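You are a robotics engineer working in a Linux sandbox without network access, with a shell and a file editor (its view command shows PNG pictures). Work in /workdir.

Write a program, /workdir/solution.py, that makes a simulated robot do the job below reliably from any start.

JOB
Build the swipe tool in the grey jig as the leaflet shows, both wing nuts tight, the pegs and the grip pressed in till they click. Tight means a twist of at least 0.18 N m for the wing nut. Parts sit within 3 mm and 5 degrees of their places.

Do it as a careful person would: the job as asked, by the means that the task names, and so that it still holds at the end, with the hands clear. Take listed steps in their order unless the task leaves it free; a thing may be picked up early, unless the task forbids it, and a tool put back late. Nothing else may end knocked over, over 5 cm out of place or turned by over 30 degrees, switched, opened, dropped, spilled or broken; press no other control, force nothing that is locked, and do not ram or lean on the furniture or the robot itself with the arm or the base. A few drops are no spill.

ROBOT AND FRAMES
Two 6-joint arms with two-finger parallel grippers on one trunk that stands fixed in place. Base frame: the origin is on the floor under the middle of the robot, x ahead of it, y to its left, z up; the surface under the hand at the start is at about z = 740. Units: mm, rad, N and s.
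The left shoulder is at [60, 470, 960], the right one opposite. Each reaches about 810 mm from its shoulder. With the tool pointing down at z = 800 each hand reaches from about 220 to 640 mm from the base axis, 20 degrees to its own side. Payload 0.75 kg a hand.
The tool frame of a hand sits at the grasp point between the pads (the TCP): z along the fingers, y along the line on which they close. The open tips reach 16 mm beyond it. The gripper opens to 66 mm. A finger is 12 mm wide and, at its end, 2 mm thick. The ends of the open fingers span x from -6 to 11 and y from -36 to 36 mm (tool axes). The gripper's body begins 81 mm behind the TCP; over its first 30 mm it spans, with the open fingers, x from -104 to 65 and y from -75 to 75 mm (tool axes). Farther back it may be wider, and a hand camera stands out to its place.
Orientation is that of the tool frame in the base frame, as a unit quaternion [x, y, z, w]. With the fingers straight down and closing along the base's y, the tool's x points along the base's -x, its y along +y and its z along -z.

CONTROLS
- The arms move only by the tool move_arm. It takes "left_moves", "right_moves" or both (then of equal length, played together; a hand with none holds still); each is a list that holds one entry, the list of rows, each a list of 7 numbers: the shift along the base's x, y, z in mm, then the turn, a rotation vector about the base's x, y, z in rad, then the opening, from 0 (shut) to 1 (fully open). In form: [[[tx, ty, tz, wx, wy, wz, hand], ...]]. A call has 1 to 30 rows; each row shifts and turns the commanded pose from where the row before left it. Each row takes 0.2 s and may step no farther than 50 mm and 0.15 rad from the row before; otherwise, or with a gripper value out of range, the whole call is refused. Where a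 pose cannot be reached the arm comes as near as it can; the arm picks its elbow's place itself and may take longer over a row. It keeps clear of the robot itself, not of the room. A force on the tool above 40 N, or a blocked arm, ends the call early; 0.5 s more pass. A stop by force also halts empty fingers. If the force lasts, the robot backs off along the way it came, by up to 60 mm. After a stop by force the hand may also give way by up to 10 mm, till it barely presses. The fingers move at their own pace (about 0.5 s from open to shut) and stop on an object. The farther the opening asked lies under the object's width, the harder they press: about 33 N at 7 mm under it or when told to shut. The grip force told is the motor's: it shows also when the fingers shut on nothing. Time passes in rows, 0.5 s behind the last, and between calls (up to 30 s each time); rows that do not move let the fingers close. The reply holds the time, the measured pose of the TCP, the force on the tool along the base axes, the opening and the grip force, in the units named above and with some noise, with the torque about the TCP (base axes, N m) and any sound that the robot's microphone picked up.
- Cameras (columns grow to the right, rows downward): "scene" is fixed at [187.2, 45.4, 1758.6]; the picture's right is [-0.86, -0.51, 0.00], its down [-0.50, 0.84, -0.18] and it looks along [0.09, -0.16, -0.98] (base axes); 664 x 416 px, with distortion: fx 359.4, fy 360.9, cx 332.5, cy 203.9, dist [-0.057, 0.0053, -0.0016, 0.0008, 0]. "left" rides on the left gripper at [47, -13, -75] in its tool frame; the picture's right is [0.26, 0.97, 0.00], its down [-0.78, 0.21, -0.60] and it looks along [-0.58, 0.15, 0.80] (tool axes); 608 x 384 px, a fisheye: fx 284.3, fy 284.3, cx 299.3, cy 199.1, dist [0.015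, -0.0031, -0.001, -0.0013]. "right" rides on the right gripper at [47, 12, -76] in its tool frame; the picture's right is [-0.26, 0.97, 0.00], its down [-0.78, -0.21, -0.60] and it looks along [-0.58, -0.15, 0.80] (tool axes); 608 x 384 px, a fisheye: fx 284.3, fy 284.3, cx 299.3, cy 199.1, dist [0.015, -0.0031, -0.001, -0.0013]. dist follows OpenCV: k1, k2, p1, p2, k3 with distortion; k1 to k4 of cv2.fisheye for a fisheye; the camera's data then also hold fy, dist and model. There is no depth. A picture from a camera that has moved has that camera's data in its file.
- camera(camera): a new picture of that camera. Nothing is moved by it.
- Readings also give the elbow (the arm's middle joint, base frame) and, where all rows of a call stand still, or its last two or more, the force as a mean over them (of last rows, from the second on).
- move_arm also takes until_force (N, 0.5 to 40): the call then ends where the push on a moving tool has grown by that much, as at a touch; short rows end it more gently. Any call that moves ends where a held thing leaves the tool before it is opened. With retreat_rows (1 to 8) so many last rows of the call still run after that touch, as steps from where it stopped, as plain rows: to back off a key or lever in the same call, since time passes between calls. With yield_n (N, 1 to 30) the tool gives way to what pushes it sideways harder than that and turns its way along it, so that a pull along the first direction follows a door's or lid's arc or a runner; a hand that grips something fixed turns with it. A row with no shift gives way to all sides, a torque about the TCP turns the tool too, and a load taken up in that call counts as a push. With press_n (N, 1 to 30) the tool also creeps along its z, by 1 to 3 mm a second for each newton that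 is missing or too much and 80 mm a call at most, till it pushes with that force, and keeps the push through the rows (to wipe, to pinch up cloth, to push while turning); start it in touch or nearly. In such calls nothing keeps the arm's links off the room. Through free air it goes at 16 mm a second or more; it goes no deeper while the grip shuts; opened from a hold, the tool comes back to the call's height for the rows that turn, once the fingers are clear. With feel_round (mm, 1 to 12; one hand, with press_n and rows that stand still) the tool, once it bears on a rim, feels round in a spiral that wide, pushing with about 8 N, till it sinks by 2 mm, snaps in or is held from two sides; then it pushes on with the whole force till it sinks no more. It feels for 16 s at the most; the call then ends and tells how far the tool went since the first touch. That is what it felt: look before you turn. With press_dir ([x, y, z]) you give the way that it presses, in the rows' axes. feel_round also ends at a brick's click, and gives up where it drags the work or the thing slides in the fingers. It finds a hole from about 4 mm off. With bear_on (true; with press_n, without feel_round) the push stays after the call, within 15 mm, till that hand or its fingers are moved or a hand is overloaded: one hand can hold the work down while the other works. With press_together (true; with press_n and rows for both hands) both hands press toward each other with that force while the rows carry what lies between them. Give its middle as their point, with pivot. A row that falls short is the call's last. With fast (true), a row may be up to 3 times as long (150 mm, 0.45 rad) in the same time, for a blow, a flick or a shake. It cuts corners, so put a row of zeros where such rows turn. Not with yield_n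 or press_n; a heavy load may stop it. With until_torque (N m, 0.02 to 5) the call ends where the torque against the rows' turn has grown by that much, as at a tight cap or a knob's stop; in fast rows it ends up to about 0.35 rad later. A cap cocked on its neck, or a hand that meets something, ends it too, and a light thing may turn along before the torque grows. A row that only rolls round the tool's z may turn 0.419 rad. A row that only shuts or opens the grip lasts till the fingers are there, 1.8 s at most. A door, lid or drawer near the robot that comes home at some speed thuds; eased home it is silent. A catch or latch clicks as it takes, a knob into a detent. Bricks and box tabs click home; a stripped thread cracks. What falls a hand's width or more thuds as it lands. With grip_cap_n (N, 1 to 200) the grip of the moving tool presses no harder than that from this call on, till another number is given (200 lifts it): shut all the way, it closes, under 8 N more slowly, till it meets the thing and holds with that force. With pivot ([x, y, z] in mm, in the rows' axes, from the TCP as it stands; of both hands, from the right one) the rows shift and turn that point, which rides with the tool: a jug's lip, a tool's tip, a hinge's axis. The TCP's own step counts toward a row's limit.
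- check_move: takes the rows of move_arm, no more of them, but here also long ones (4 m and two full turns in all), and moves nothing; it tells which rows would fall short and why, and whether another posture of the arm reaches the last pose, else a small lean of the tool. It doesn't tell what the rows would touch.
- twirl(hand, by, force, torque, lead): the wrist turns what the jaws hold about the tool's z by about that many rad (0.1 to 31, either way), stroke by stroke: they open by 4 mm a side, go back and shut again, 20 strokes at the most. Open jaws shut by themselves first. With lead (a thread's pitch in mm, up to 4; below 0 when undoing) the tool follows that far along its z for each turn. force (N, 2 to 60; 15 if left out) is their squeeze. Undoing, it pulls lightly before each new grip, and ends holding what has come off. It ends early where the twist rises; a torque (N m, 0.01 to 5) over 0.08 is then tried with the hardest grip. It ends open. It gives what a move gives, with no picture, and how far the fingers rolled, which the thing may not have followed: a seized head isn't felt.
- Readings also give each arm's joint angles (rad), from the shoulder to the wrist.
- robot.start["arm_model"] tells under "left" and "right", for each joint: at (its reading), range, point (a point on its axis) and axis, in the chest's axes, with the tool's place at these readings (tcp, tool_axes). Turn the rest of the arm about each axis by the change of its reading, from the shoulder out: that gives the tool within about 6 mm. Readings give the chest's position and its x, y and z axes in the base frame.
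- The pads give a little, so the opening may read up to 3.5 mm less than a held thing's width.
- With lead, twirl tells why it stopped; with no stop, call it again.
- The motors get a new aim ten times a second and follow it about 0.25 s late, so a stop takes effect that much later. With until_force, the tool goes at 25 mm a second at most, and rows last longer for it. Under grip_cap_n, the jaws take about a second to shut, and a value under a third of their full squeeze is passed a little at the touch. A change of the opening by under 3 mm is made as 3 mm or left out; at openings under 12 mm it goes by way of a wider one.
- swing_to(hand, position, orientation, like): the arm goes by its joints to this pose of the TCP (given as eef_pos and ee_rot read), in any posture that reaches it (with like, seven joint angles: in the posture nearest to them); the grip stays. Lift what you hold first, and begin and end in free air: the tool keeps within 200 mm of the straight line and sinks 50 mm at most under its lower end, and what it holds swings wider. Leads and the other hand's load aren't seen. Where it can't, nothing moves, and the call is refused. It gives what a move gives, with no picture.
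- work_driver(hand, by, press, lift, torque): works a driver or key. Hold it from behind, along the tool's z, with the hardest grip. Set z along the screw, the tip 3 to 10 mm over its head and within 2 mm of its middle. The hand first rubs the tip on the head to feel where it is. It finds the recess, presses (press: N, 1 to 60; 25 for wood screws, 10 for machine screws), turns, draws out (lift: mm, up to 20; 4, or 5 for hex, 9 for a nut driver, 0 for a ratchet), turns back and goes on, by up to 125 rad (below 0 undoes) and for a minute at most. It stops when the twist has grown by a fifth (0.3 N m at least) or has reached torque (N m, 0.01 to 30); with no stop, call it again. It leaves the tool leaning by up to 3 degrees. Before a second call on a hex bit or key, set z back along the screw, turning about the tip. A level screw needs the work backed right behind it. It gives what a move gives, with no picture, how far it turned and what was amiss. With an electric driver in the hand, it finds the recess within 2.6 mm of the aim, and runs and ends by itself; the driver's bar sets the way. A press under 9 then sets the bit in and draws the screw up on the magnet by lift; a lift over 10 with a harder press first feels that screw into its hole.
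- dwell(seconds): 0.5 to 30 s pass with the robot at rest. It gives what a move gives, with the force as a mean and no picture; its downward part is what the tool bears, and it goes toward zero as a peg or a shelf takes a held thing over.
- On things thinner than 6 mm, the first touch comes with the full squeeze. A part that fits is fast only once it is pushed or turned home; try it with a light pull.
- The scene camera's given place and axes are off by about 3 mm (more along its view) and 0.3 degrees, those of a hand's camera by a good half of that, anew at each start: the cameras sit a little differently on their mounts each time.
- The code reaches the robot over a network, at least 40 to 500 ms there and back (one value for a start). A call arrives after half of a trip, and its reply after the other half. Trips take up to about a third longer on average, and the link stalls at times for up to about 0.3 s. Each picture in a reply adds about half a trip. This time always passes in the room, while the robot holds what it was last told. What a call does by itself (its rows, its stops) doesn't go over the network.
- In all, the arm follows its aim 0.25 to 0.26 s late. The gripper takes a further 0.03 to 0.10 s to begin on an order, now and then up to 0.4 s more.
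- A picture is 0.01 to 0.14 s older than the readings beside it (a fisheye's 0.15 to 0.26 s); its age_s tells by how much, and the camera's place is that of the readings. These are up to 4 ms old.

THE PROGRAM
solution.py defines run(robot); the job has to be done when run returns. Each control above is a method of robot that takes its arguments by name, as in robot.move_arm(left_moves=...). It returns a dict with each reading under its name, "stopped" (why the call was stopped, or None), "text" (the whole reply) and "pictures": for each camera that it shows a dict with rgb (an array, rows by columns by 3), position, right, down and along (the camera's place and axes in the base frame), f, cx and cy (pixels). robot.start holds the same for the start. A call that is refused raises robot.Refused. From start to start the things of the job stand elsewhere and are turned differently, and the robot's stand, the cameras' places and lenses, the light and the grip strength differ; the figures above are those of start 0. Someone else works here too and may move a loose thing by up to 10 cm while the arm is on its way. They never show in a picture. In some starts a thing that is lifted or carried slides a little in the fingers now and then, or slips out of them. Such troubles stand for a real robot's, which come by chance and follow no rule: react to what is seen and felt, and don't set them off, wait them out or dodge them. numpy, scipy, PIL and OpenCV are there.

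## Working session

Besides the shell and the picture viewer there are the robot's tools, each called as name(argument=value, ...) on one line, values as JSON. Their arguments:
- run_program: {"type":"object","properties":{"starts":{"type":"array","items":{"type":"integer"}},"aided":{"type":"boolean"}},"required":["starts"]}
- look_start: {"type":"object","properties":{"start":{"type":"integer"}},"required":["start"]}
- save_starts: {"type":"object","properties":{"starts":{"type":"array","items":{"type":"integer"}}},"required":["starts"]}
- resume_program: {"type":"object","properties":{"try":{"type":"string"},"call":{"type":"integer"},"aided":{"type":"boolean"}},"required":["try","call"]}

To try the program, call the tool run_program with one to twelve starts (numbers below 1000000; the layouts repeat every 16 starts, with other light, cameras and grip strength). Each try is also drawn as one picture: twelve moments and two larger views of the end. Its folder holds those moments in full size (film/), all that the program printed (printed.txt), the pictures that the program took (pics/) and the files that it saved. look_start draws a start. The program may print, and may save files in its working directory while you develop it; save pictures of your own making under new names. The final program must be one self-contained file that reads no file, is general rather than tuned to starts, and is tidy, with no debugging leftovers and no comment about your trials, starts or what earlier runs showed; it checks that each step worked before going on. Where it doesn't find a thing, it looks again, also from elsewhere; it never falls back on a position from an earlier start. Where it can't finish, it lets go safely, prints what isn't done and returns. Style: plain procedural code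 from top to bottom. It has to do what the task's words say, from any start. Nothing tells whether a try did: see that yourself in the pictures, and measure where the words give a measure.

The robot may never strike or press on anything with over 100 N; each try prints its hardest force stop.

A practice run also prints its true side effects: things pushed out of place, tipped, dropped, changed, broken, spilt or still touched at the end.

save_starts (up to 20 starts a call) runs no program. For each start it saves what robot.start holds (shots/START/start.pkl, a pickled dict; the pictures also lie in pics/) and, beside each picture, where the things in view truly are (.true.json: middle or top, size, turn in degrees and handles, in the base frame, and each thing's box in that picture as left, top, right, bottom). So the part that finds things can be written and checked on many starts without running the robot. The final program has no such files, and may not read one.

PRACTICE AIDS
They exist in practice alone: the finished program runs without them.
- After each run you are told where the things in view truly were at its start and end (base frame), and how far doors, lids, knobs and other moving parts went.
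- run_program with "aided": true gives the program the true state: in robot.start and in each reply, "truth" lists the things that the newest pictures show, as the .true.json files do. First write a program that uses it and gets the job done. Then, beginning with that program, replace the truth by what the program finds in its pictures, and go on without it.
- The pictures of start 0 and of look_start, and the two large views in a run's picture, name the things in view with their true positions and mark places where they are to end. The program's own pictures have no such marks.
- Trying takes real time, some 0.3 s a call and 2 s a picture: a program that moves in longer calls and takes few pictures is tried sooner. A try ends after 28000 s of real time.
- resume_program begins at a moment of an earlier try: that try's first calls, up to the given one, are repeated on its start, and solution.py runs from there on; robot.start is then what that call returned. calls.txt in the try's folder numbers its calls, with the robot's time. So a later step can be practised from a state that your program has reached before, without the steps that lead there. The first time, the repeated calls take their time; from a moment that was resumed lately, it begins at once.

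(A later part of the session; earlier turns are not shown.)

```bash
cd /workdir/dev; cat src/40_calib.py src/42_search.py src/45_find.py src/50_move.py
```

```text
# ---------------------------------------------------------------- calibration on the jig

LOCAL_RANGE = 1.0
LOCAL_SPREAD = np.array([0.3, 0.4, 0.5, 0.8, 0.8, 0.8]) * 1e-3
JIG_STATES, PADDLE_STATES = np.arange(48, 52), np.arange(52, 55)


def start_calibration():
    """State: per arm joint offsets, camera mount, local offsets and footing; the jig; the paddle."""
    arm = np.r_[0.03, 0.03, 0.04, 0.06, 0.06, 0.06, [1.5] * 3, [0.004] * 3, LOCAL_SPREAD, 4, 4, 3,
                0.007, 0.007, 0.001]
    world.state = np.zeros(55)
    world.covariance = np.diag(np.r_[arm, arm, 100, 100, 0.1, 1.0, 0.3, 0.3, 0.003] ** 2)


def jig_pose():
    x, y, z, yaw = world.state[JIG_STATES]
    return pose(rot(yaw * Z), (x, y, z))


def paddle_pose():
    x, y, yaw = world.state[PADDLE_STATES]
    return jig_pose() @ pose(rot(yaw * Z), (x, y, 0))


def lens_in_hand(arm):
    return arm.mount @ small(world.state[arm.states[6:12]])


def aim_view(view):
    """Sets the view's true pose from the calibration; returns its twist per state."""
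    arm = view.arm
    nominal, twists = chain(arm, view.reading + offsets(arm, view.reading))
    view.tool, twists = footing(arm) @ nominal, adjoint(footing(arm)) @ twists
    view.pose = view.tool @ lens_in_hand(arm)
    view.covers = covers(view)
    derivative = np.zeros((6, 55))
    derivative[:, arm.states] = np.c_[twists, adjoint(view.pose), twists, adjoint(shift(*arm.shoulder))]
    return derivative


def sighting(view, shape):
    """Expected pose of the jig or paddle, and its own-frame twist per state as the camera sees it."""
    derivative = -aim_view(view)
    T = jig_pose() if shape is JIG else paddle_pose()
    derivative[:, JIG_STATES] = adjoint(pose(position=jig_pose()[:3, 3]))[:, [0, 1, 2, 5]]
    if shape is PADDLE:
        derivative[:, PADDLE_STATES] = adjoint(T)[:, [0, 1, 5]]
    return T, adjoint(inv(T)) @ derivative


def absorb(view, shape, found):
    """Iterated Kalman update from a fit of the jig or paddle; far-off fits are dropped."""
    seen, before, P = inv(view.pose) @ found.pose, world.state.copy(), world.covariance
    noise = np.linalg.inv(found.information + 1e-6 * np.eye(6)) + np.diag([0.1] * 3 + [5e-4] * 3) ** 2
    for _ in range(3):
        T, H = sighting(view, shape)
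        miss = gap(inv(T) @ view.pose @ seen, np.eye(4)) + H @ (world.state - before)
        surprise = np.linalg.inv(H @ P @ H.T + noise)
        world.state = before + P @ H.T @ surprise @ miss
    accepted = miss @ surprise @ miss < 40
    view.log.append((int(found.count), round(float(found.share), 2), round(float(miss @ surprise @ miss), 1)))  # DBG
    if accepted:
        P = P - P @ H.T @ surprise @ H @ P
        world.covariance = (P + P.T) / 2
    else:
        world.state = before
    aim_view(view)
    return accepted


def calibrate(view):
    """Lets the paddle and jig in a view refine the calibration; tells whether they were seen."""
    arm, P = view.arm, world.covariance
    local = arm.states[12:18]
    fade = np.exp(-(np.linalg.norm(view.reading - arm.last_look) + 0.01) / LOCAL_RANGE)
    world.state[local] *= fade
    P[local] *= fade
    P[:, local] *= fade
    P[local, local] += (1 - fade ** 2) * LOCAL_SPREAD ** 2
    P[PADDLE_STATES, PADDLE_STATES] += np.array([0.03, 0.03, 3e-4]) ** 2
    arm.last_look, used = view.reading, False
    for shape in (PADDLE, JIG):
        T, H = sighting(view, shape)
        found = fit([view], shape, T, H @ world.covariance @ H.T + np.diag([0.5] * 3 + [0.003] * 3) ** 2, 20)
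        if found.count > 25 and found.share > 0.5:
            used |= absorb(view, shape, found)
    return used


def make_view(arm, picture):
    lens = np.r_[picture["f"], picture["fy"], picture["cx"], picture["cy"], picture["dist"]].tolist()
    view = Record(arm=arm, rgb=picture["rgb"], lens=lens, width=arm.width, reading=arm.reading)
    view.log = []  # DBG
    aim_view(view)
    return view


def look(arm):
    view = make_view(arm, world.robot.camera(camera=arm.name)["pictures"][arm.name])
    view.calibrated = arm.oriented and calibrate(view)
    keep(view)  # DBG
    return view


def unsettle_paddle():
    """Work on the paddle may have moved it in the jig."""
    world.covariance[PADDLE_STATES, PADDLE_STATES] += np.array([0.8, 0.2, 0.002]) ** 2


def pin_jig():
    """From here on the jig's place is taken as exact, and the arms are judged against it."""
    P = world.covariance
    world.covariance = P - P[:, JIG_STATES] @ np.linalg.solve(P[np.ix_(JIG_STATES, JIG_STATES)], P[JIG_STATES])
# ---------------------------------------------------------------- searching for a shape's pose

def blur(image, sigma):
    return cv2.GaussianBlur(image, (0, 0), sigma)


def brightness(colours):
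    return cv2.transform(colours, np.full((1, 3), 1 / 3))


def edge_field(colours, valid, floor=1e-6):
    """Directions of a picture's edges as vectors of twice their angle, alike for faint and strong edges."""
    colours = blur(colours, 0.7)
    level = blur(brightness(colours), 3)[..., None] + 30
    gx, gy = [cv2.Sobel(colours, -1, *way) / level for way in ((1, 0), (0, 1))]
    xx, yy, xy = [cv2.transform(product, np.ones((1, 3))) for product in (gx * gx, gy * gy, gx * gy)]
    power = xx + yy + 0.7 * blur(xx + yy, 2.5) + max(4 * np.median((xx + yy)[valid][::7]), floor)
    return np.dstack([valid * (xx - yy) / power, valid * 2 * xy / power])


def ridges(field, sigma):
    return blur(field, sigma) - blur(field, 2 * sigma + 2)


@lru_cache(24)
def view_ridges(view, sigma):
    return ridges(edge_field(np.float32(view.rgb), free_pixels(view)), sigma) * free_pixels(view)[..., None]


def agreement(view, sigma, points, tangents):
    """How well edge samples (x, y, z first, in the camera's frame) agree with the edges in the view."""
    column, row = fisheye(view, *points)
    u, v = np.subtract(fisheye(view, *(points + 0.2 * tangents)), (column, row))
    a, b = np.moveaxis(cv2.remap(view_ridges(view, sigma), column, row, cv2.INTER_NEAREST), -1, 0)
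    return (a * (v * v - u * u) - 2 * b * u * v) / (u * u + v * v + 1e-9)


def rough_merits(views, shape, broods, sigma, samples=40):
    """Agreement of the shape's outline at broods of like poses, heedless of what hides it."""
    total, counts = 0, 1
    for view in views:
        T = np.float32(inv(view.pose)[:3] @ broods)
        shown = outlining(shape.edges, -(T[:, 0, None, :, 3] @ T[:, 0, :, :3])[:, 0])
        count = shown.sum(1, keepdims=True)
        picks = count.cumsum()[:, None] - count * (np.arange(samples) + 0.5) / samples
        E = np.float32(shape.edges[shown.nonzero()[1][picks.astype(int)], :6]).swapaxes(1, 2)
        T = np.moveaxis(T, 2, 0)
        points, tangents = T[..., :3] @ E[:, :3] + T[..., 3:], T[..., :3] @ E[:, 3:]
        values = agreement(view, sigma, points.reshape(3, -1, samples), tangents.reshape(3, -1, samples))
        total, counts = total + count * values.mean(1).reshape(broods.shape[:2]), counts + count
    return total / np.sqrt(counts)


def judge(views, shape, found):
    """Adds to a fit how well its visible edges agree with the views: their mean, and a merit."""
    values = [np.zeros(1)]
    for view in views:
        E, T = visible_edges(view, shape, found.pose), inv(view.pose) @ found.pose
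        if len(E):
            points, tangents = np.float32([apply(T, E[:, :3]).T, T[:3, :3] @ E[:, 3:6].T])[..., None]
            values.append(agreement(view, 0.6, points, tangents).ravel())
    values = np.concatenate(values)
    found.match, found.merit = values.mean(), values.sum() / np.sqrt(len(values))
    return found


def search(views, shape, guesses, spread, count=12000):
    """Scatters poses round the guesses by the spread (columns of own-frame twists), breeds the best, and fits the winners."""
    def breed(poses, copies, scale):
        twists = world.dice.normal(size=(len(poses), copies, 6)) @ spread.T * scale
        return poses[:, None] @ small(twists * (np.arange(copies) > 0)[:, None])

    broods = breed(guesses, count // len(guesses), 1)
    poses, merits = broods.reshape(-1, 4, 4), rough_merits(views, shape, broods, 1.5).ravel()
    for kept, scale, sigma in ((100, 0.35, 1.5), (60, 0.3, 1.5), (40, 0.25, 1.5), (25, 0.2, 1), (18, 0.15, 1), (12, 0.1, 0.6)):
        broods = breed(poses[merits.argsort()[-kept:]], 30, scale)
        merits = rough_merits(views, shape, broods, sigma)
        poses, merits = broods[np.arange(kept), merits.argmax(1)], merits.max(1)
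    fits = [judge(views, shape, fit(views, shape, T, 0.04 * spread @ spread.T, 6)) for T in poses[merits.argsort()[-8:]]]
    return max(fits, key=lambda found: found.merit)
# ---------------------------------------------------------------- finding the jig

def grid(low, high, height, scale):
    x, y = np.meshgrid(np.arange(low[0], high[0], scale), np.arange(low[1], high[1], scale))
    return np.stack([x, y, 0 * x + height], -1)


def plan_view(view, points):
    """The view's colours at a grid of points, and where they are valid."""
    uv = np.float32(pixels(view, points))
    return sample(view.rgb, uv), cv2.remap(np.uint8(free_pixels(view)), uv, None, cv2.INTER_NEAREST) > 0


@lru_cache(64)
def free_pixels(view):
    """Mask of the pixels that the hand's own fingers leave free."""
    mask = np.uint8(in_frame(view, np.dstack(np.indices(view.rgb.shape[:2])[::-1]), 0))
    for shape, T, _ in finger_covers(view):
        for solid in shape.solids:
            dense = np.vstack([solid + (np.roll(solid, k, 0) - solid) * s
                               for k in range(1, len(solid)) for s in (0, 0.25, 0.5)])
            cv2.fillConvexPoly(mask, cv2.convexHull(pixels(view, apply(T, dense)).round().astype(np.int32)), 0)
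    return cv2.erode(mask, np.ones((7, 7), np.uint8)) > 0


def balanced(colours, valid):
    """Colours relative to the white of the table top."""
    some = colours[valid][::5]
    return colours / np.median(some[some.sum(1) >= np.percentile(some.sum(1), 70)], 0)


def stencil(solids, yaw, half, scale):
    image = np.zeros((2 * half + 1,) * 2, np.float32)
    for solid in solids:
        corners = (solid @ turn(Z, yaw).T)[:, :2] / scale + half
        cv2.fillConvexPoly(image, cv2.convexHull(corners.round().astype(np.int32)), 1)
    return image


def spot_jig(view):
    """Looks for the wooden T on its grey plate anywhere in a view, and calibrates on it."""
    low, scale = np.array([150, -500]), 4
    colours, valid = plan_view(view, grid(low, (850, 500), TABLE + 18, scale))
    if valid.sum() < 500:
        return False
    r, g, b = np.moveaxis(balanced(colours, valid), -1, 0)
    warmth = (r - b) / (r + b + 0.05)
    wood = np.clip((warmth - 0.1) / 0.1, 0, 1) * valid
    grey = np.clip((0.8 - g) / 0.1, 0, 1) * np.clip((g - 0.2) / 0.1, 0, 1) * (valid - wood)
    guesses = []
    for yaw in range(0, 360, 6):
        paddle, plate = stencil(PADDLE.solids[:2], yaw, 52, scale), stencil(JIG.solids[:1], yaw, 52, scale)
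        plate = (plate - paddle).clip(0)
        merit = cv2.filter2D((wood - grey).astype(np.float32), -1, paddle / paddle.sum() - plate / plate.sum(),
                             borderType=cv2.BORDER_CONSTANT)
        guesses.append((merit.max(), yaw, *(low + scale * np.array(cv2.minMaxLoc(merit)[3]))))
    view.covers = finger_covers(view)
    fits = [fit([view], PADDLE, pose(turn(Z, yaw), (x, y, TABLE - JIG_FOOT)), np.diag([12] * 3 + [0.08] * 3) ** 2, 20)
            for _, yaw, x, y in sorted(guesses)[-3:]]
    fits = [fit([view], PADDLE, found.pose, np.diag([2] * 3 + [0.02] * 3) ** 2, 20) for found in fits]
    found = max(fits, key=lambda found: found.count * found.share)
    view.log.append((sorted(guesses)[-1], found.count, found.share))  # DBG
    if found.count < 90 or found.share < 0.75:
        return False
    if not world.jig_found:
        world.state[JIG_STATES] = *found.pose[:2, 3], TABLE - JIG_FOOT, np.radians(bearing(found.pose[:, 0]))
    used = absorb(view, PADDLE, found)
    world.jig_found |= used
    return used
# ---------------------------------------------------------------- getting about without collisions

TABLE_TOP = make_shape([box((-2000, 2000), (-2000, 2000), (TABLE - 500, TABLE))])
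ROBOT_STAND = make_shape([box((-2000, 170), (-2000, 2000), (0, 870))])


def where(part):
    return tool(part.holder) @ part.in_hand if part.holder else part.pose


def middle(part):
    return apply(where(part), part.kind.middle)


def fixtures():
    jig = [(JIG, jig_pose()), (PLATE, jig_pose()), (PADDLE, paddle_pose())] if world.jig_found else []
    return jig + [(thing.shape, thing.pose) for thing in world.furniture]


def obstacles(but=None):
    parts = [(part.shape, part.pose) for part in world.parts if not part.holder and part is not but]
    return [(TABLE_TOP, np.eye(4)), (ROBOT_STAND, np.eye(4))] + fixtures() + parts


def distance(points, things):
    """Distance of each point from the nearest box of the things, up to 40 mm."""
    flat = np.ascontiguousarray(points.reshape(-1, 3).T, np.float32)
    result = np.full(flat.shape[1], 40.0)
    for shape, T in things:
        local = np.float32(T[:3, :3].T) @ (flat - np.float32(T[:3, 3:]))
        for centre, half in np.float32(shape.boxes)[..., None]:
            beyond = abs(local - centre) - half
            near = np.flatnonzero(beyond.max(0) < 40)
            beyond = beyond[:, near]
            result[near] = np.minimum(result[near], np.linalg.norm(beyond.clip(0), axis=0) + beyond.max(0).clip(None, 0))
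    return result.reshape(points.shape[:-1])


def clearance(tools, opening, things, load=np.zeros((0, 3))):
    """Room to spare round the hand, and the points of its load, at each of the tool poses."""
    points = np.vstack([FINGER_POINTS, FINGER_POINTS * (1, -1, 1), BODY_POINTS, load])
    side = np.r_[np.repeat([0.5, -0.5], len(FINGER_POINTS)), np.zeros(len(BODY_POINTS) + len(load))]
    need = 0.05 * (FINGERTIP[2] - points[:, 2]) * (np.arange(len(points)) < len(points) - len(load))
    points = points + (np.reshape(opening, (-1, 1)) * side)[..., None] * Y
    return (distance(points @ tools[:, :3, :3].swapaxes(1, 2) + tools[:, None, :3, 3], things) - need).min(1)


def ease(arm, tools, opening, things):
    """How comfortably the arm takes each tool pose, and gets there from above; below zero it cannot."""
    result = 40 * np.minimum(reach(arm, tools), reach(arm, raised(tools, 30)) + 0.05)
    result[(result < 0) | (tools[:, 2, 2] > -0.48)] = -np.inf
    reached, opening = result > 0, np.broadcast_to(opening, result.shape)
    for chunk in np.array_split(np.flatnonzero(reached), 1 + reached.sum() // 1000) if reached.any() else ():
        result[chunk] = np.minimum(result[chunk], 2 * clearance(tools[chunk], opening[chunk], things))
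    return result


def load_points(arm):
    return apply(arm.held.in_hand, arm.held.shape.edges[::4, :3]) if arm.held else np.zeros((0, 3))


def find_way(arm, T):
    """Joint angles that swing the arm to the tool pose T, raised and drawn in as far as is needed."""
    start, goal, things, best = true_angles(arm), angles_for(arm, T), obstacles(), (-10, None)
    for lift, pull in ((0, 0), (0.06, 0), (0.14, 0), (0.14, 0.3), (0.28, 0), (0.28, 0.4), (0.4, 0.8), (0.1, 0.8)):
        detour = np.array([0, -lift - 0.6 * pull, pull, 0, 0, 0])
        stops = [start, start + detour, goal + detour, goal] if lift else [start, goal]
        path = np.vstack([sweep(a, b) for a, b in zip(stops, stops[1:])])
        room = clearance(np.array([tool_at(arm, a) for a in [start, *path]]), arm.width, things, load_points(arm))
        spare = room.min() - min(14, room[0] - 0.5, room[-1] - 0.5)
        if len(room) > 8:
            spare = min(spare, room[3:-3].min() - 14)
        if spare > best[0]:
            best = spare, path
        if spare >= 0:
            break
    return best[1]


def travel(arm, T, aside=False):
    """Brings the tool to T, with the other arm out of the way."""
    for other in world.arms:
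        if other is not arm and not other.parked and not aside:
            park(other)
    path = find_way(arm, T)
    if path is None:
        raise Failed(f"the {arm.name} arm finds no free way")
    arm.bias, arm.landings, arm.parked = np.zeros(6), 0, aside
    drive(arm, path)


def gaze(arm, point, R, distance):
    """Tool pose of orientation R whose camera has the point in the free part of its picture."""
    lens = lens_in_hand(arm)
    return pose(R, point - R @ apply(lens, distance * unit(np.array([0, -0.3, 1]))))


def park(arm):
    travel(arm, pose(facing(0), (330, arm.side * 450, 980)), aside=True)


def outward(arm, point):
    return bearing(point - arm.shoulder)
```

```bash
cd /workdir/dev; cat src/55_survey.py src/60_grasp.py src/61_seats.py src/62_stock.py src/64_locate.py
```

```text
# ---------------------------------------------------------------- looking round

CALIBRATION_VIEWS = ((-40, 25, 0, 200), (-90, 10, 20, 180), (-150, -30, 0, 180), (150, -25, -10, 170),
                     (80, 10, -25, 170), (10, 45, 0, 160), (0, 0, 0, 150), (-20, 25, 25, 150))
BACKDROP = make_shape([box((0, 400), (-700, 700), (0, 330))])


def nearest_arm(point):
    return min(world.arms, key=lambda arm: np.linalg.norm(point[:3] - arm.shoulder))


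def look_from(arm, tools):
    """Takes a picture from the first of the tool poses that is comfortable; None if there is none."""
    set_fingers(arm, FULL_OPEN)
    fine = ease(arm, np.array(tools), arm.width, obstacles() + [(TABLE_TOP, shift(0, 0, 28))]) > 2
    for T in np.array(tools)[fine][:2]:
        if find_way(arm, T) is not None:
            travel(arm, T)
            return look(arm)
    return None


def find_jig(arm):
    """Brings the jig into two pictures, without trusting the arm's readings yet."""
    places = [(430, 0), (430, 150 * arm.side), (560, 0), (430, -150 * arm.side), (330, 0), (560, 200 * arm.side)]
    sightings = 0
    for k, place in enumerate(places):
        point = apply(jig_pose(), (-45, 0, 0)) if world.jig_found else np.r_[place, TABLE]
        view = look_from(arm, [gaze(arm, point, facing(outward(arm, point) + 25 * (k % 2), lean), 290 - 50 * sightings)
                               for lean in (15, 25, 35)])
        if view and spot_jig(view):
            sightings += 1
            world.furniture = [Record(shape=BACKDROP, pose=jig_pose() @ shift(60, 0, JIG_FOOT) @ spin(Y, 36))]
        if sightings == 2:
            arm.oriented = True
            return
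    raise Failed(f"the {arm.name} camera does not find the jig with the paddle in it")


def calibrate_arm(arm):
    """Pictures of the jig from all sides show how the arm's readings are off."""
    find_jig(arm)
    for yaw, lean, roll, distance in CALIBRATION_VIEWS:
        point = apply(jig_pose(), (-45, 0, 0))
        T = gaze(arm, point, facing(outward(arm, point) + yaw, lean, roll), distance)
        inward = unit((arm.shoulder - point) * (1, 1, 0))
        world.views += filter(None, [look_from(arm, [shift(*inward * back) @ T for back in range(0, 130, 10)])])


def survey(centre, spacing, columns):
    """Pictures from above of a grid of points on the table, three deep and so many to each side."""
    world.layers = {}
    for arm in world.arms[::-1]:
        for column in range(-columns, columns + 1):
            for row in (-1, 0, 1)[::1 if column % 2 else -1]:
                point = np.array([centre[0] + spacing * row, centre[1] + spacing * column * arm.side, TABLE])
                if nearest_arm(point) is arm and abs(point[1]) < 600:
                    tools = [gaze(arm, point, facing(outward(arm, point), lean), 140 + 0.65 * spacing)
                             for lean in range(-15, 40, 10)]
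                    world.views += filter(None, [look_from(arm, tools)])


def close_ups(arm, point, distance=115, yaws=(0, -65, 65)):
    """Pictures of a point from several sides."""
    views = [look_from(arm, [gaze(arm, point, facing(outward(arm, point) + yaw * share, lean), distance + more)
                             for more in (0, 14, 35, 70) for share in (1, 0.6, 0.3) for lean in (10, 20, 0, 30, 40, -10)])
             for yaw in yaws]
    return [view for view in views if view]
# ---------------------------------------------------------------- ways to hold each kind of part

def grasp_at(point, heading, lean, depth=4.2):
    """Tool pose, in a part's frame, that has the point between the pads, so deep behind their tips."""
    R = facing(heading, lean)
    return pose(R, point - R @ (FINGERTIP - depth * Z))


def reaching(point, heading, lean, below):
    """Such a grasp whose lowest corner reaches so far below the point."""
    return grasp_at(point, heading, lean, (below - 5 * abs(np.sin(np.radians(lean)))) / np.cos(np.radians(lean)))


def make_grasps(rows):
    """Rows of tool pose, width between the pads, and cost."""
    poses, widths, costs = map(np.array, zip(*rows))
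    return Record(poses=poses, widths=widths, costs=costs)


def strip_grasps(shape, heft):
    """By the long edges; off the middle the weight twists the grip, and on a flat top little edge is left."""
    (x, _, z), (half, _, _) = shape.boxes[0]
    return make_grasps((reaching((x, y, z), heading, lean, z + under), 2 * half + 1.8,
                        heft * abs(y) + (under < 0) * 8 / z + abs(lean) / 100)
                       for y in (0, -12, 12, -26, 26, -38, 38) for heading in (90, -90) for lean in range(-45, 56, 5)
                       for under in (4.5, -0.4))


def all_round(point, width):
    """Grasps that close along one line, from every side round it."""
    return [(grasp_at(point, heading, lean), width, 0) for heading in (0, 180) for lean in range(-180, 180, 5)]


def make_kind(name, shape, stands_out, levels, rests, lies=(), twins=(np.eye(4),), grasps=None, force=200, tips=(0,)):
    """Stands_out: a measure that is high on it in pictures. Levels: heights at which its outline is sought.
    Rests: how it lies on a flat top, the handiest way first; tips: slants from which it falls back to that.
    Lies: how else it may be found. Twins: turns that leave it looking the same."""
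    points = np.vstack(shape.solids)
    seen = shape.edges[:, :3]
    middle = (seen.min(0) + seen.max(0)) / 2
    levers = np.sqrt((np.cross((seen - middle)[:, None], np.eye(3)) ** 2).sum(2).mean(0))
    return Record(name=name, shape=shape, stands_out=stands_out, levels=levels, grasps=grasps, force=force, points=points,
                  middle=middle, levers=levers, long=np.ptp(seen, axis=0).max() > 60, along=np.eye(3)[levers.argmin()],
                  rests=rests, tips=tips,
                  lies=np.array([*rests, *lies]) @ shift(*-middle),
                  twins=shift(*middle) @ np.array(twins) @ shift(*-middle))


def plain(kind, T):
    """The twin of a pose that is most like the kind's resting poses."""
    twins = T @ kind.twins
    return twins[np.argmax(2 * twins[:, 2, 2] - twins[:, 2, 0])]


def spins(step, axis=Z):
    return np.array([spin(axis, degrees) for degrees in range(0, 360, step)])


def tinted(hue, tolerance, reach, darkest=0.2, brightest=3):
    """A measure of how much of a colour lies round each point of a picture."""
    def measure(colours):
        level = colours.mean(-1)
        off = np.linalg.norm(colours / (3 * level[..., None] + 1e-6) - np.divide(hue, sum(hue)), axis=-1)
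        return blur(np.float32(np.exp(-0.5 * (off / tolerance) ** 2) * (level > darkest) * (level < brightest)), reach)
    return measure


def relief(colours):
    """Brightness of small uncoloured spots against their surroundings."""
    light = (100 * np.log(colours.mean(-1).clip(0.08, 2)) + 180).clip(0, 255).astype(np.uint8)
    return (np.float32(light) - cv2.medianBlur(light, 25)).clip(-25, 25) * tinted((1, 1, 1), 0.06, 0.3)(colours)


def glinting(colours):
    return blur(abs(relief(colours)), 4.5)


def light_in_shade(colours):
    return blur(relief(colours).clip(0), 3) * blur(-relief(colours).clip(None, 0), 6)


UPRIGHT, LYING = np.eye(4), spin(Y, 90)
LEAFLET_KIND = make_kind("leaflet", LEAFLET, tinted((1, 1, 1), 0.05, 10), [7], [spin(Y, 36)])
LEAFLET_KIND.lies = np.array([shift(0, 0, -7) @ spin(Y, 36)])
BLOCK_KIND = make_kind("parts block", BLOCK, tinted((1, 0.8, 0.55), 0.05, 25), [14], [UPRIGHT])
SHEET_KIND = make_kind("sheet", SHEET, tinted((1, 0.33, 0.6), 0.1, 8), [7, 21], [UPRIGHT], [], spins(180, X),
                       strip_grasps(SHEET, 0.08), 10)
RUBBER_KIND = make_kind("rubber strip", RUBBER, tinted((1, 1, 1), 0.06, 4, 0, 0.36), [7, 21], [UPRIGHT], [], spins(180, X),
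                        strip_grasps(RUBBER, 0.05), 15)
BAR_KIND = make_kind("clamp bar", BAR, tinted((1, 1, 1), 0.07, 4, 0.36), [7, 28], [UPRIGHT], [], spins(180, X),
                     strip_grasps(BAR, 0.25))
NUT_KIND = make_kind("wing nut", NUT, glinting, [7, 14, 21, 28], [UPRIGHT, LYING], [spin(Y, 65), spin(Y, 115)], spins(180),
                     make_grasps(all_round((0, 0, 13), 32)), 20, (0, -20, 20, -34, 34))
PEG_KIND = make_kind("peg", PEG, light_in_shade, [7, 14, 21, 28], [LYING], [spin(Y, 70), spin(Y, 110), spin(Y, 180)], spins(2),
                     make_grasps(all_round((0, 0, 14), 14)))
GRIP_KIND = make_kind("grip", GRIP, tinted((0.33, 1, 1), 0.09, 6, 0.15), [14, 28], [UPRIGHT],
                      [spin(X, tip) for tip in (-35, 35, -90, 90, 180)], spins(180), make_grasps(
    (reaching((x, 0, 7), heading, lean, below), 26, abs(x) / 10 + abs(lean) / 50 + (5 - below) / 3)
    for x in (0, -20, 20, -34, 34) for heading in (0, 180) for lean in range(-40, 51, 10) for below in (4, 1.5)))
# ---------------------------------------------------------------- the leaflet's steps

def make_seat(name, kind, place, entry, release, turns, joints=((0, 0, 0),), snaps=False):
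    """Place: in the paddle's frame. Entry, release: heights at which the part first touches, and is let go.
    Turns: ways round that it may go in. Joints: points of the part that have to match the paddle."""
    return Record(name=name, kind=kind, place=shift(*place), entry=entry, release=release, joints=joints, snaps=snaps,
                  goals=shift(*place[:2], release) @ turns)


HOLES = ((0, -STUD, 0), (0, STUD, 0))
SEATS = [make_seat("sheet", SHEET_KIND, (0, 0, 0), STUD_TOP, 8, np.array([spin(Y, -tip) for tip in (0, 3, 6)]), (*HOLES, (30, 0, 0))),
         make_seat("rubber strip", RUBBER_KIND, (0, 0, 2), STUD_TOP, 10, spins(180), HOLES),
         make_seat("clamp bar", BAR_KIND, (0, 0, 5), STUD_TOP, 13, spins(180), HOLES),
         make_seat("first wing nut", NUT_KIND, (0, -STUD, 11), STUD_TOP, 18, spins(10)),
         make_seat("second wing nut", NUT_KIND, (0, STUD, 11), STUD_TOP, 18, spins(10)),
         make_seat("first peg", PEG_KIND, (0, -PEG_HOLE, 0), 7.6, 2, spins(10), snaps=True),
         make_seat("second peg", PEG_KIND, (0, PEG_HOLE, 0), 7.6, 2, spins(10), snaps=True),
         make_seat("grip", GRIP_KIND, (np.mean(GRIP_HOLES), 0, 0), 8, 2, spins(180), ((-32, 0, 0), (32, 0, 0)), True)]


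def joints(part, seat):
    return apply(inv(paddle_pose()) @ where(part), seat.joints)


def height(part, seat):
    return joints(part, seat)[:, 2].max()


def engaged(part, seat):
    """Whether the part is on its studs or in its holes, if not yet home."""
    off = np.linalg.norm((joints(part, seat)[:, None] - apply(seat.place, seat.joints))[..., :2], axis=-1)
    return off.min(1).max() < 3 and height(part, seat) < seat.release + 3.5 and where(part)[2, 2] > 0.9
# ---------------------------------------------------------------- finding the things on the table

GROUND, SCALE = np.array([(-260, -520), (330, 520)]), 1.25


def overhead(level):
    """The survey's views merged as seen from above, so high over the table: edge field and colours."""
    if level in world.layers:
        return world.layers[level]
    points = grid(*(jig_pose()[:2, 3] + GROUND), TABLE + level, SCALE)
    total, weights = np.zeros(points.shape[:2] + (5,), np.float32), np.full(points.shape[:2] + (1,), 1e-4, np.float32)
    for view in world.views:
        eye = view.pose[:3, 3]
        near = np.ix_(abs(points[:, 0, 1] - eye[1]) < 260, abs(points[0, :, 0] - eye[0]) < 260)
        colours, valid = plan_view(view, points[near])
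        for thing in world.furniture:
            if thing.shape is LEAFLET:
                valid[valid] = ~hidden(points[near][valid], eye, LEAFLET, thing.pose, 0)
        if valid.sum() > 500:
            weight = np.float32(valid * unit(eye - points[near])[..., 2] ** 6)[..., None]
            total[near] += weight * np.dstack([edge_field(colours, valid, 0.01), balanced(colours, valid)])
            weights[near] += weight
    world.layers[level] = Record(points=points, field=total[..., :2] / (weights + 0.02), colours=total[..., 2:] / weights)
    return world.layers[level]


def outline_stencil(kind, T):
    """Edge field of the kind as seen from above, for correlating."""
    E = kind.shape.edges[outlining(kind.shape.edges, apply(inv(T), 1e4 * Z))]
    cells, (u, v, _) = apply(T, E[:, :3])[:, :2] / SCALE, (E[:, 3:6] @ T[:3, :3].T).T
    half = int(abs(cells).max()) + 1
    stencil = np.zeros((2 * half + 1, 2 * half + 1, 2), np.float32)
    np.add.at(stencil, tuple((cells[:, ::-1].round().astype(int) + half).T), np.c_[v * v - u * u, -2 * u * v])
    return stencil / len(E)


def likely_places(kind, count):
    """Where the merged views look most like the kind: poses of its middle, and their scores."""
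    step = np.degrees((4 if kind.long else 2) / kind.levers.max())
    headings = np.arange(-25, 25, step) if kind is LEAFLET_KIND else np.arange(0, 180 if kind.long else 360, step)
    best, merit = np.zeros(overhead(7).field.shape), 0
    for level in kind.levels:
        layer = overhead(level)
        weight = np.float32(kind.stands_out(layer.colours) * allowed(kind, layer.points))
        field = cv2.split(ridges(layer.field, 1.5 if kind.long else 0.7))
        for T in kind.lies[:len(kind.rests)]:
            for heading in headings:
                stencil = cv2.split(outline_stencil(kind, spin(Z, heading) @ T))
                score = weight * sum(cv2.filter2D(a, -1, b) for a, b in zip(field, stencil))
                best[score > merit], merit = (level, heading), np.maximum(merit, score)
    if not kind.long:
        merit -= np.maximum(*[cv2.morphologyEx(merit, cv2.MORPH_OPEN, np.ones(size)) for size in ((1, 45), (45, 1))])
    places = []
    for _ in range(count):
        cell = np.unravel_index(merit.argmax(), merit.shape)
        places.append((shift(*layer.points[cell][:2], TABLE + best[cell][0]) @ spin(Z, best[cell][1]), merit[cell]))
        merit[np.linalg.norm(layer.points - layer.points[cell], axis=-1) < 16] = -1
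    return places


def allowed(kind, points):
    """Where the middle of such a thing can be: the leaflet behind the jig, the block beside it, a part on something."""
    if kind is LEAFLET_KIND:
        return apply(inv(jig_pose()), points)[..., 0] > 40
    if kind.grasps is None:
        return distance(points * (1, 1, 0) + TABLE * Z, fixtures()) > 30
    room = distance(points, obstacles())
    return room > -3 if kind.long else (room > 2) & (room < 12)


def best_views(point, count):
    """The survey's nearest and steepest views of a point."""
    def shows(view):
        uv = pixels(view, point)
        return in_frame(view, uv, 25) and free_pixels(view)[int(uv[1]), int(uv[0])]

    views = sorted(world.views, key=lambda view: np.linalg.norm((view.pose[:3, 3] - point) * (1, 1, 0.6)))
    views = list(filter(shows, views))[:count]
    for view in views:
        view.covers = covers(view)
    return views


def spread_of(kind, reach, turning):
    return np.diag(np.r_[reach, reach, reach, np.minimum(turning, reach / kind.levers)])


def seek(kind, place, views, count=12000):
    """Best fit of the kind, however it lies, with its middle near the place."""
    turns, spread = spins(15), spread_of(kind, 3.5, 0.17)
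    if kind is LEAFLET_KIND:
        turns, spread = np.array([shift(0, y, 0) for y in range(-200, 201, 10)]), spread * (1, 2, 1, 0.3, 0.3, 1)
    elif kind.long:
        slides = range(-21, 22, 7) if kind.grasps else [0]
        turns = np.vstack([spins(180) @ shift(*kind.along * slide) for slide in slides])
    return search(views, kind.shape, (place @ turns[:, None] @ kind.lies).reshape(-1, 4, 4), spread, count)


def find(kind):
    """What may be things of the kind in the survey's views, the likeliest first."""
    leads = []
    for place, score in likely_places(kind, 4 if kind.long else 14):
        views = best_views(place[:3, 3], 8 if kind.long else 4)
        if views:
            found = seek(kind, place, views, 6000)
            leads.append(Record(kind=kind, shape=kind.shape, pose=plain(kind, found.pose), merit=found.merit,
                                rank=found.merit * max(score, 0) ** 0.4, holder=None, seat=None, fast=False))
    return sorted(leads, key=lambda lead: -(lead.merit if kind.long else lead.rank))
def locate(part, arm=None):
    """Takes close-ups of where the part is thought to be; tells whether it is there."""
    kind, part.seen_by = part.kind, arm or nearest_arm(middle(part))
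    views = close_ups(part.seen_by, middle(part), 150 if kind.long else 115)
    if not views:
        return False
    best = search(views, part.shape, part.pose[None], spread_of(kind, 1.5, 0.1), 2000)
    for _ in range(2):
        place = shift(*apply(best.pose, kind.middle)) @ spin(Z, bearing(best.pose[:, 0]))
        best = max(best, seek(kind, place, views), key=lambda found: found.merit)
    report_locate(part, best, views)  # DBG
    if best.match > 0.115:
        part.pose = plain(kind, best.pose)
    return best.match > 0.115


def gather(kind):
    """Adds what is missing of a kind to the stock, where the survey shows it and close-ups bear it out."""
    def is_new(lead):
        return all(np.linalg.norm(middle(lead) - middle(part)) > 12 for part in world.parts)

    missing, found = sum(seat.kind is kind for seat in SEATS) - sum(part.kind is kind for part in world.parts), []
    for lead in find(kind)[:2 + 2 * missing]:
        if len(found) < missing and is_new(lead) and locate(lead) and is_new(lead):
            found.append(lead)
            world.parts.append(lead)
    return found


def take_stock():
    """Surveys the table and finds the leaflet, the block, the parts, and the rest that the strips lie on."""
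    survey(apply(jig_pose(), (-30, 0, 0)), 140, 3)
    world.furniture = [lead for lead in find(LEAFLET_KIND)[:1] if lead.merit > 3.5] or world.furniture
    world.layers = {}
    world.furniture += [lead for lead in find(BLOCK_KIND)[:1] if lead.merit > 6.5]
    strips = [part for kind in (SHEET_KIND, RUBBER_KIND, BAR_KIND) for part in gather(kind) if part.pose[2, 3] > TABLE + 15]
    if strips:
        centre = np.mean([middle(part) for part in strips], 0)
        T = shift(*centre[:2], TABLE) @ spin(Z, bearing(strips[0].pose[:, 1]))
        found = fit(best_views(centre, 8), REST, T, doubt(T, 5, 0.3, 0.2, 1))
        world.furniture.append(Record(shape=REST, pose=found.pose, holder=None))
    for kind in (GRIP_KIND, NUT_KIND, PEG_KIND):
        gather(kind)


def hunt(kind, last_seen=None):
    """Looks for a missing part with new pictures: round where it was last seen, then all over the table."""
    everywhere = apply(jig_pose(), (-30, 0, 0)) + world.dice.uniform(-40, 40, 3)
    for area in [(last_seen, 85, 1), (everywhere, 120, 4)][last_seen is None:]:
        world.views = []
        survey(*area)
        for part in gather(kind):
            return part
    raise Failed(f"a {kind.name} is nowhere to be seen")


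def confirm(part):
    """The part, located anew wherever it has got to."""
    if locate(part):
        return part
    world.parts.remove(part)
    return hunt(part.kind, middle(part))
```

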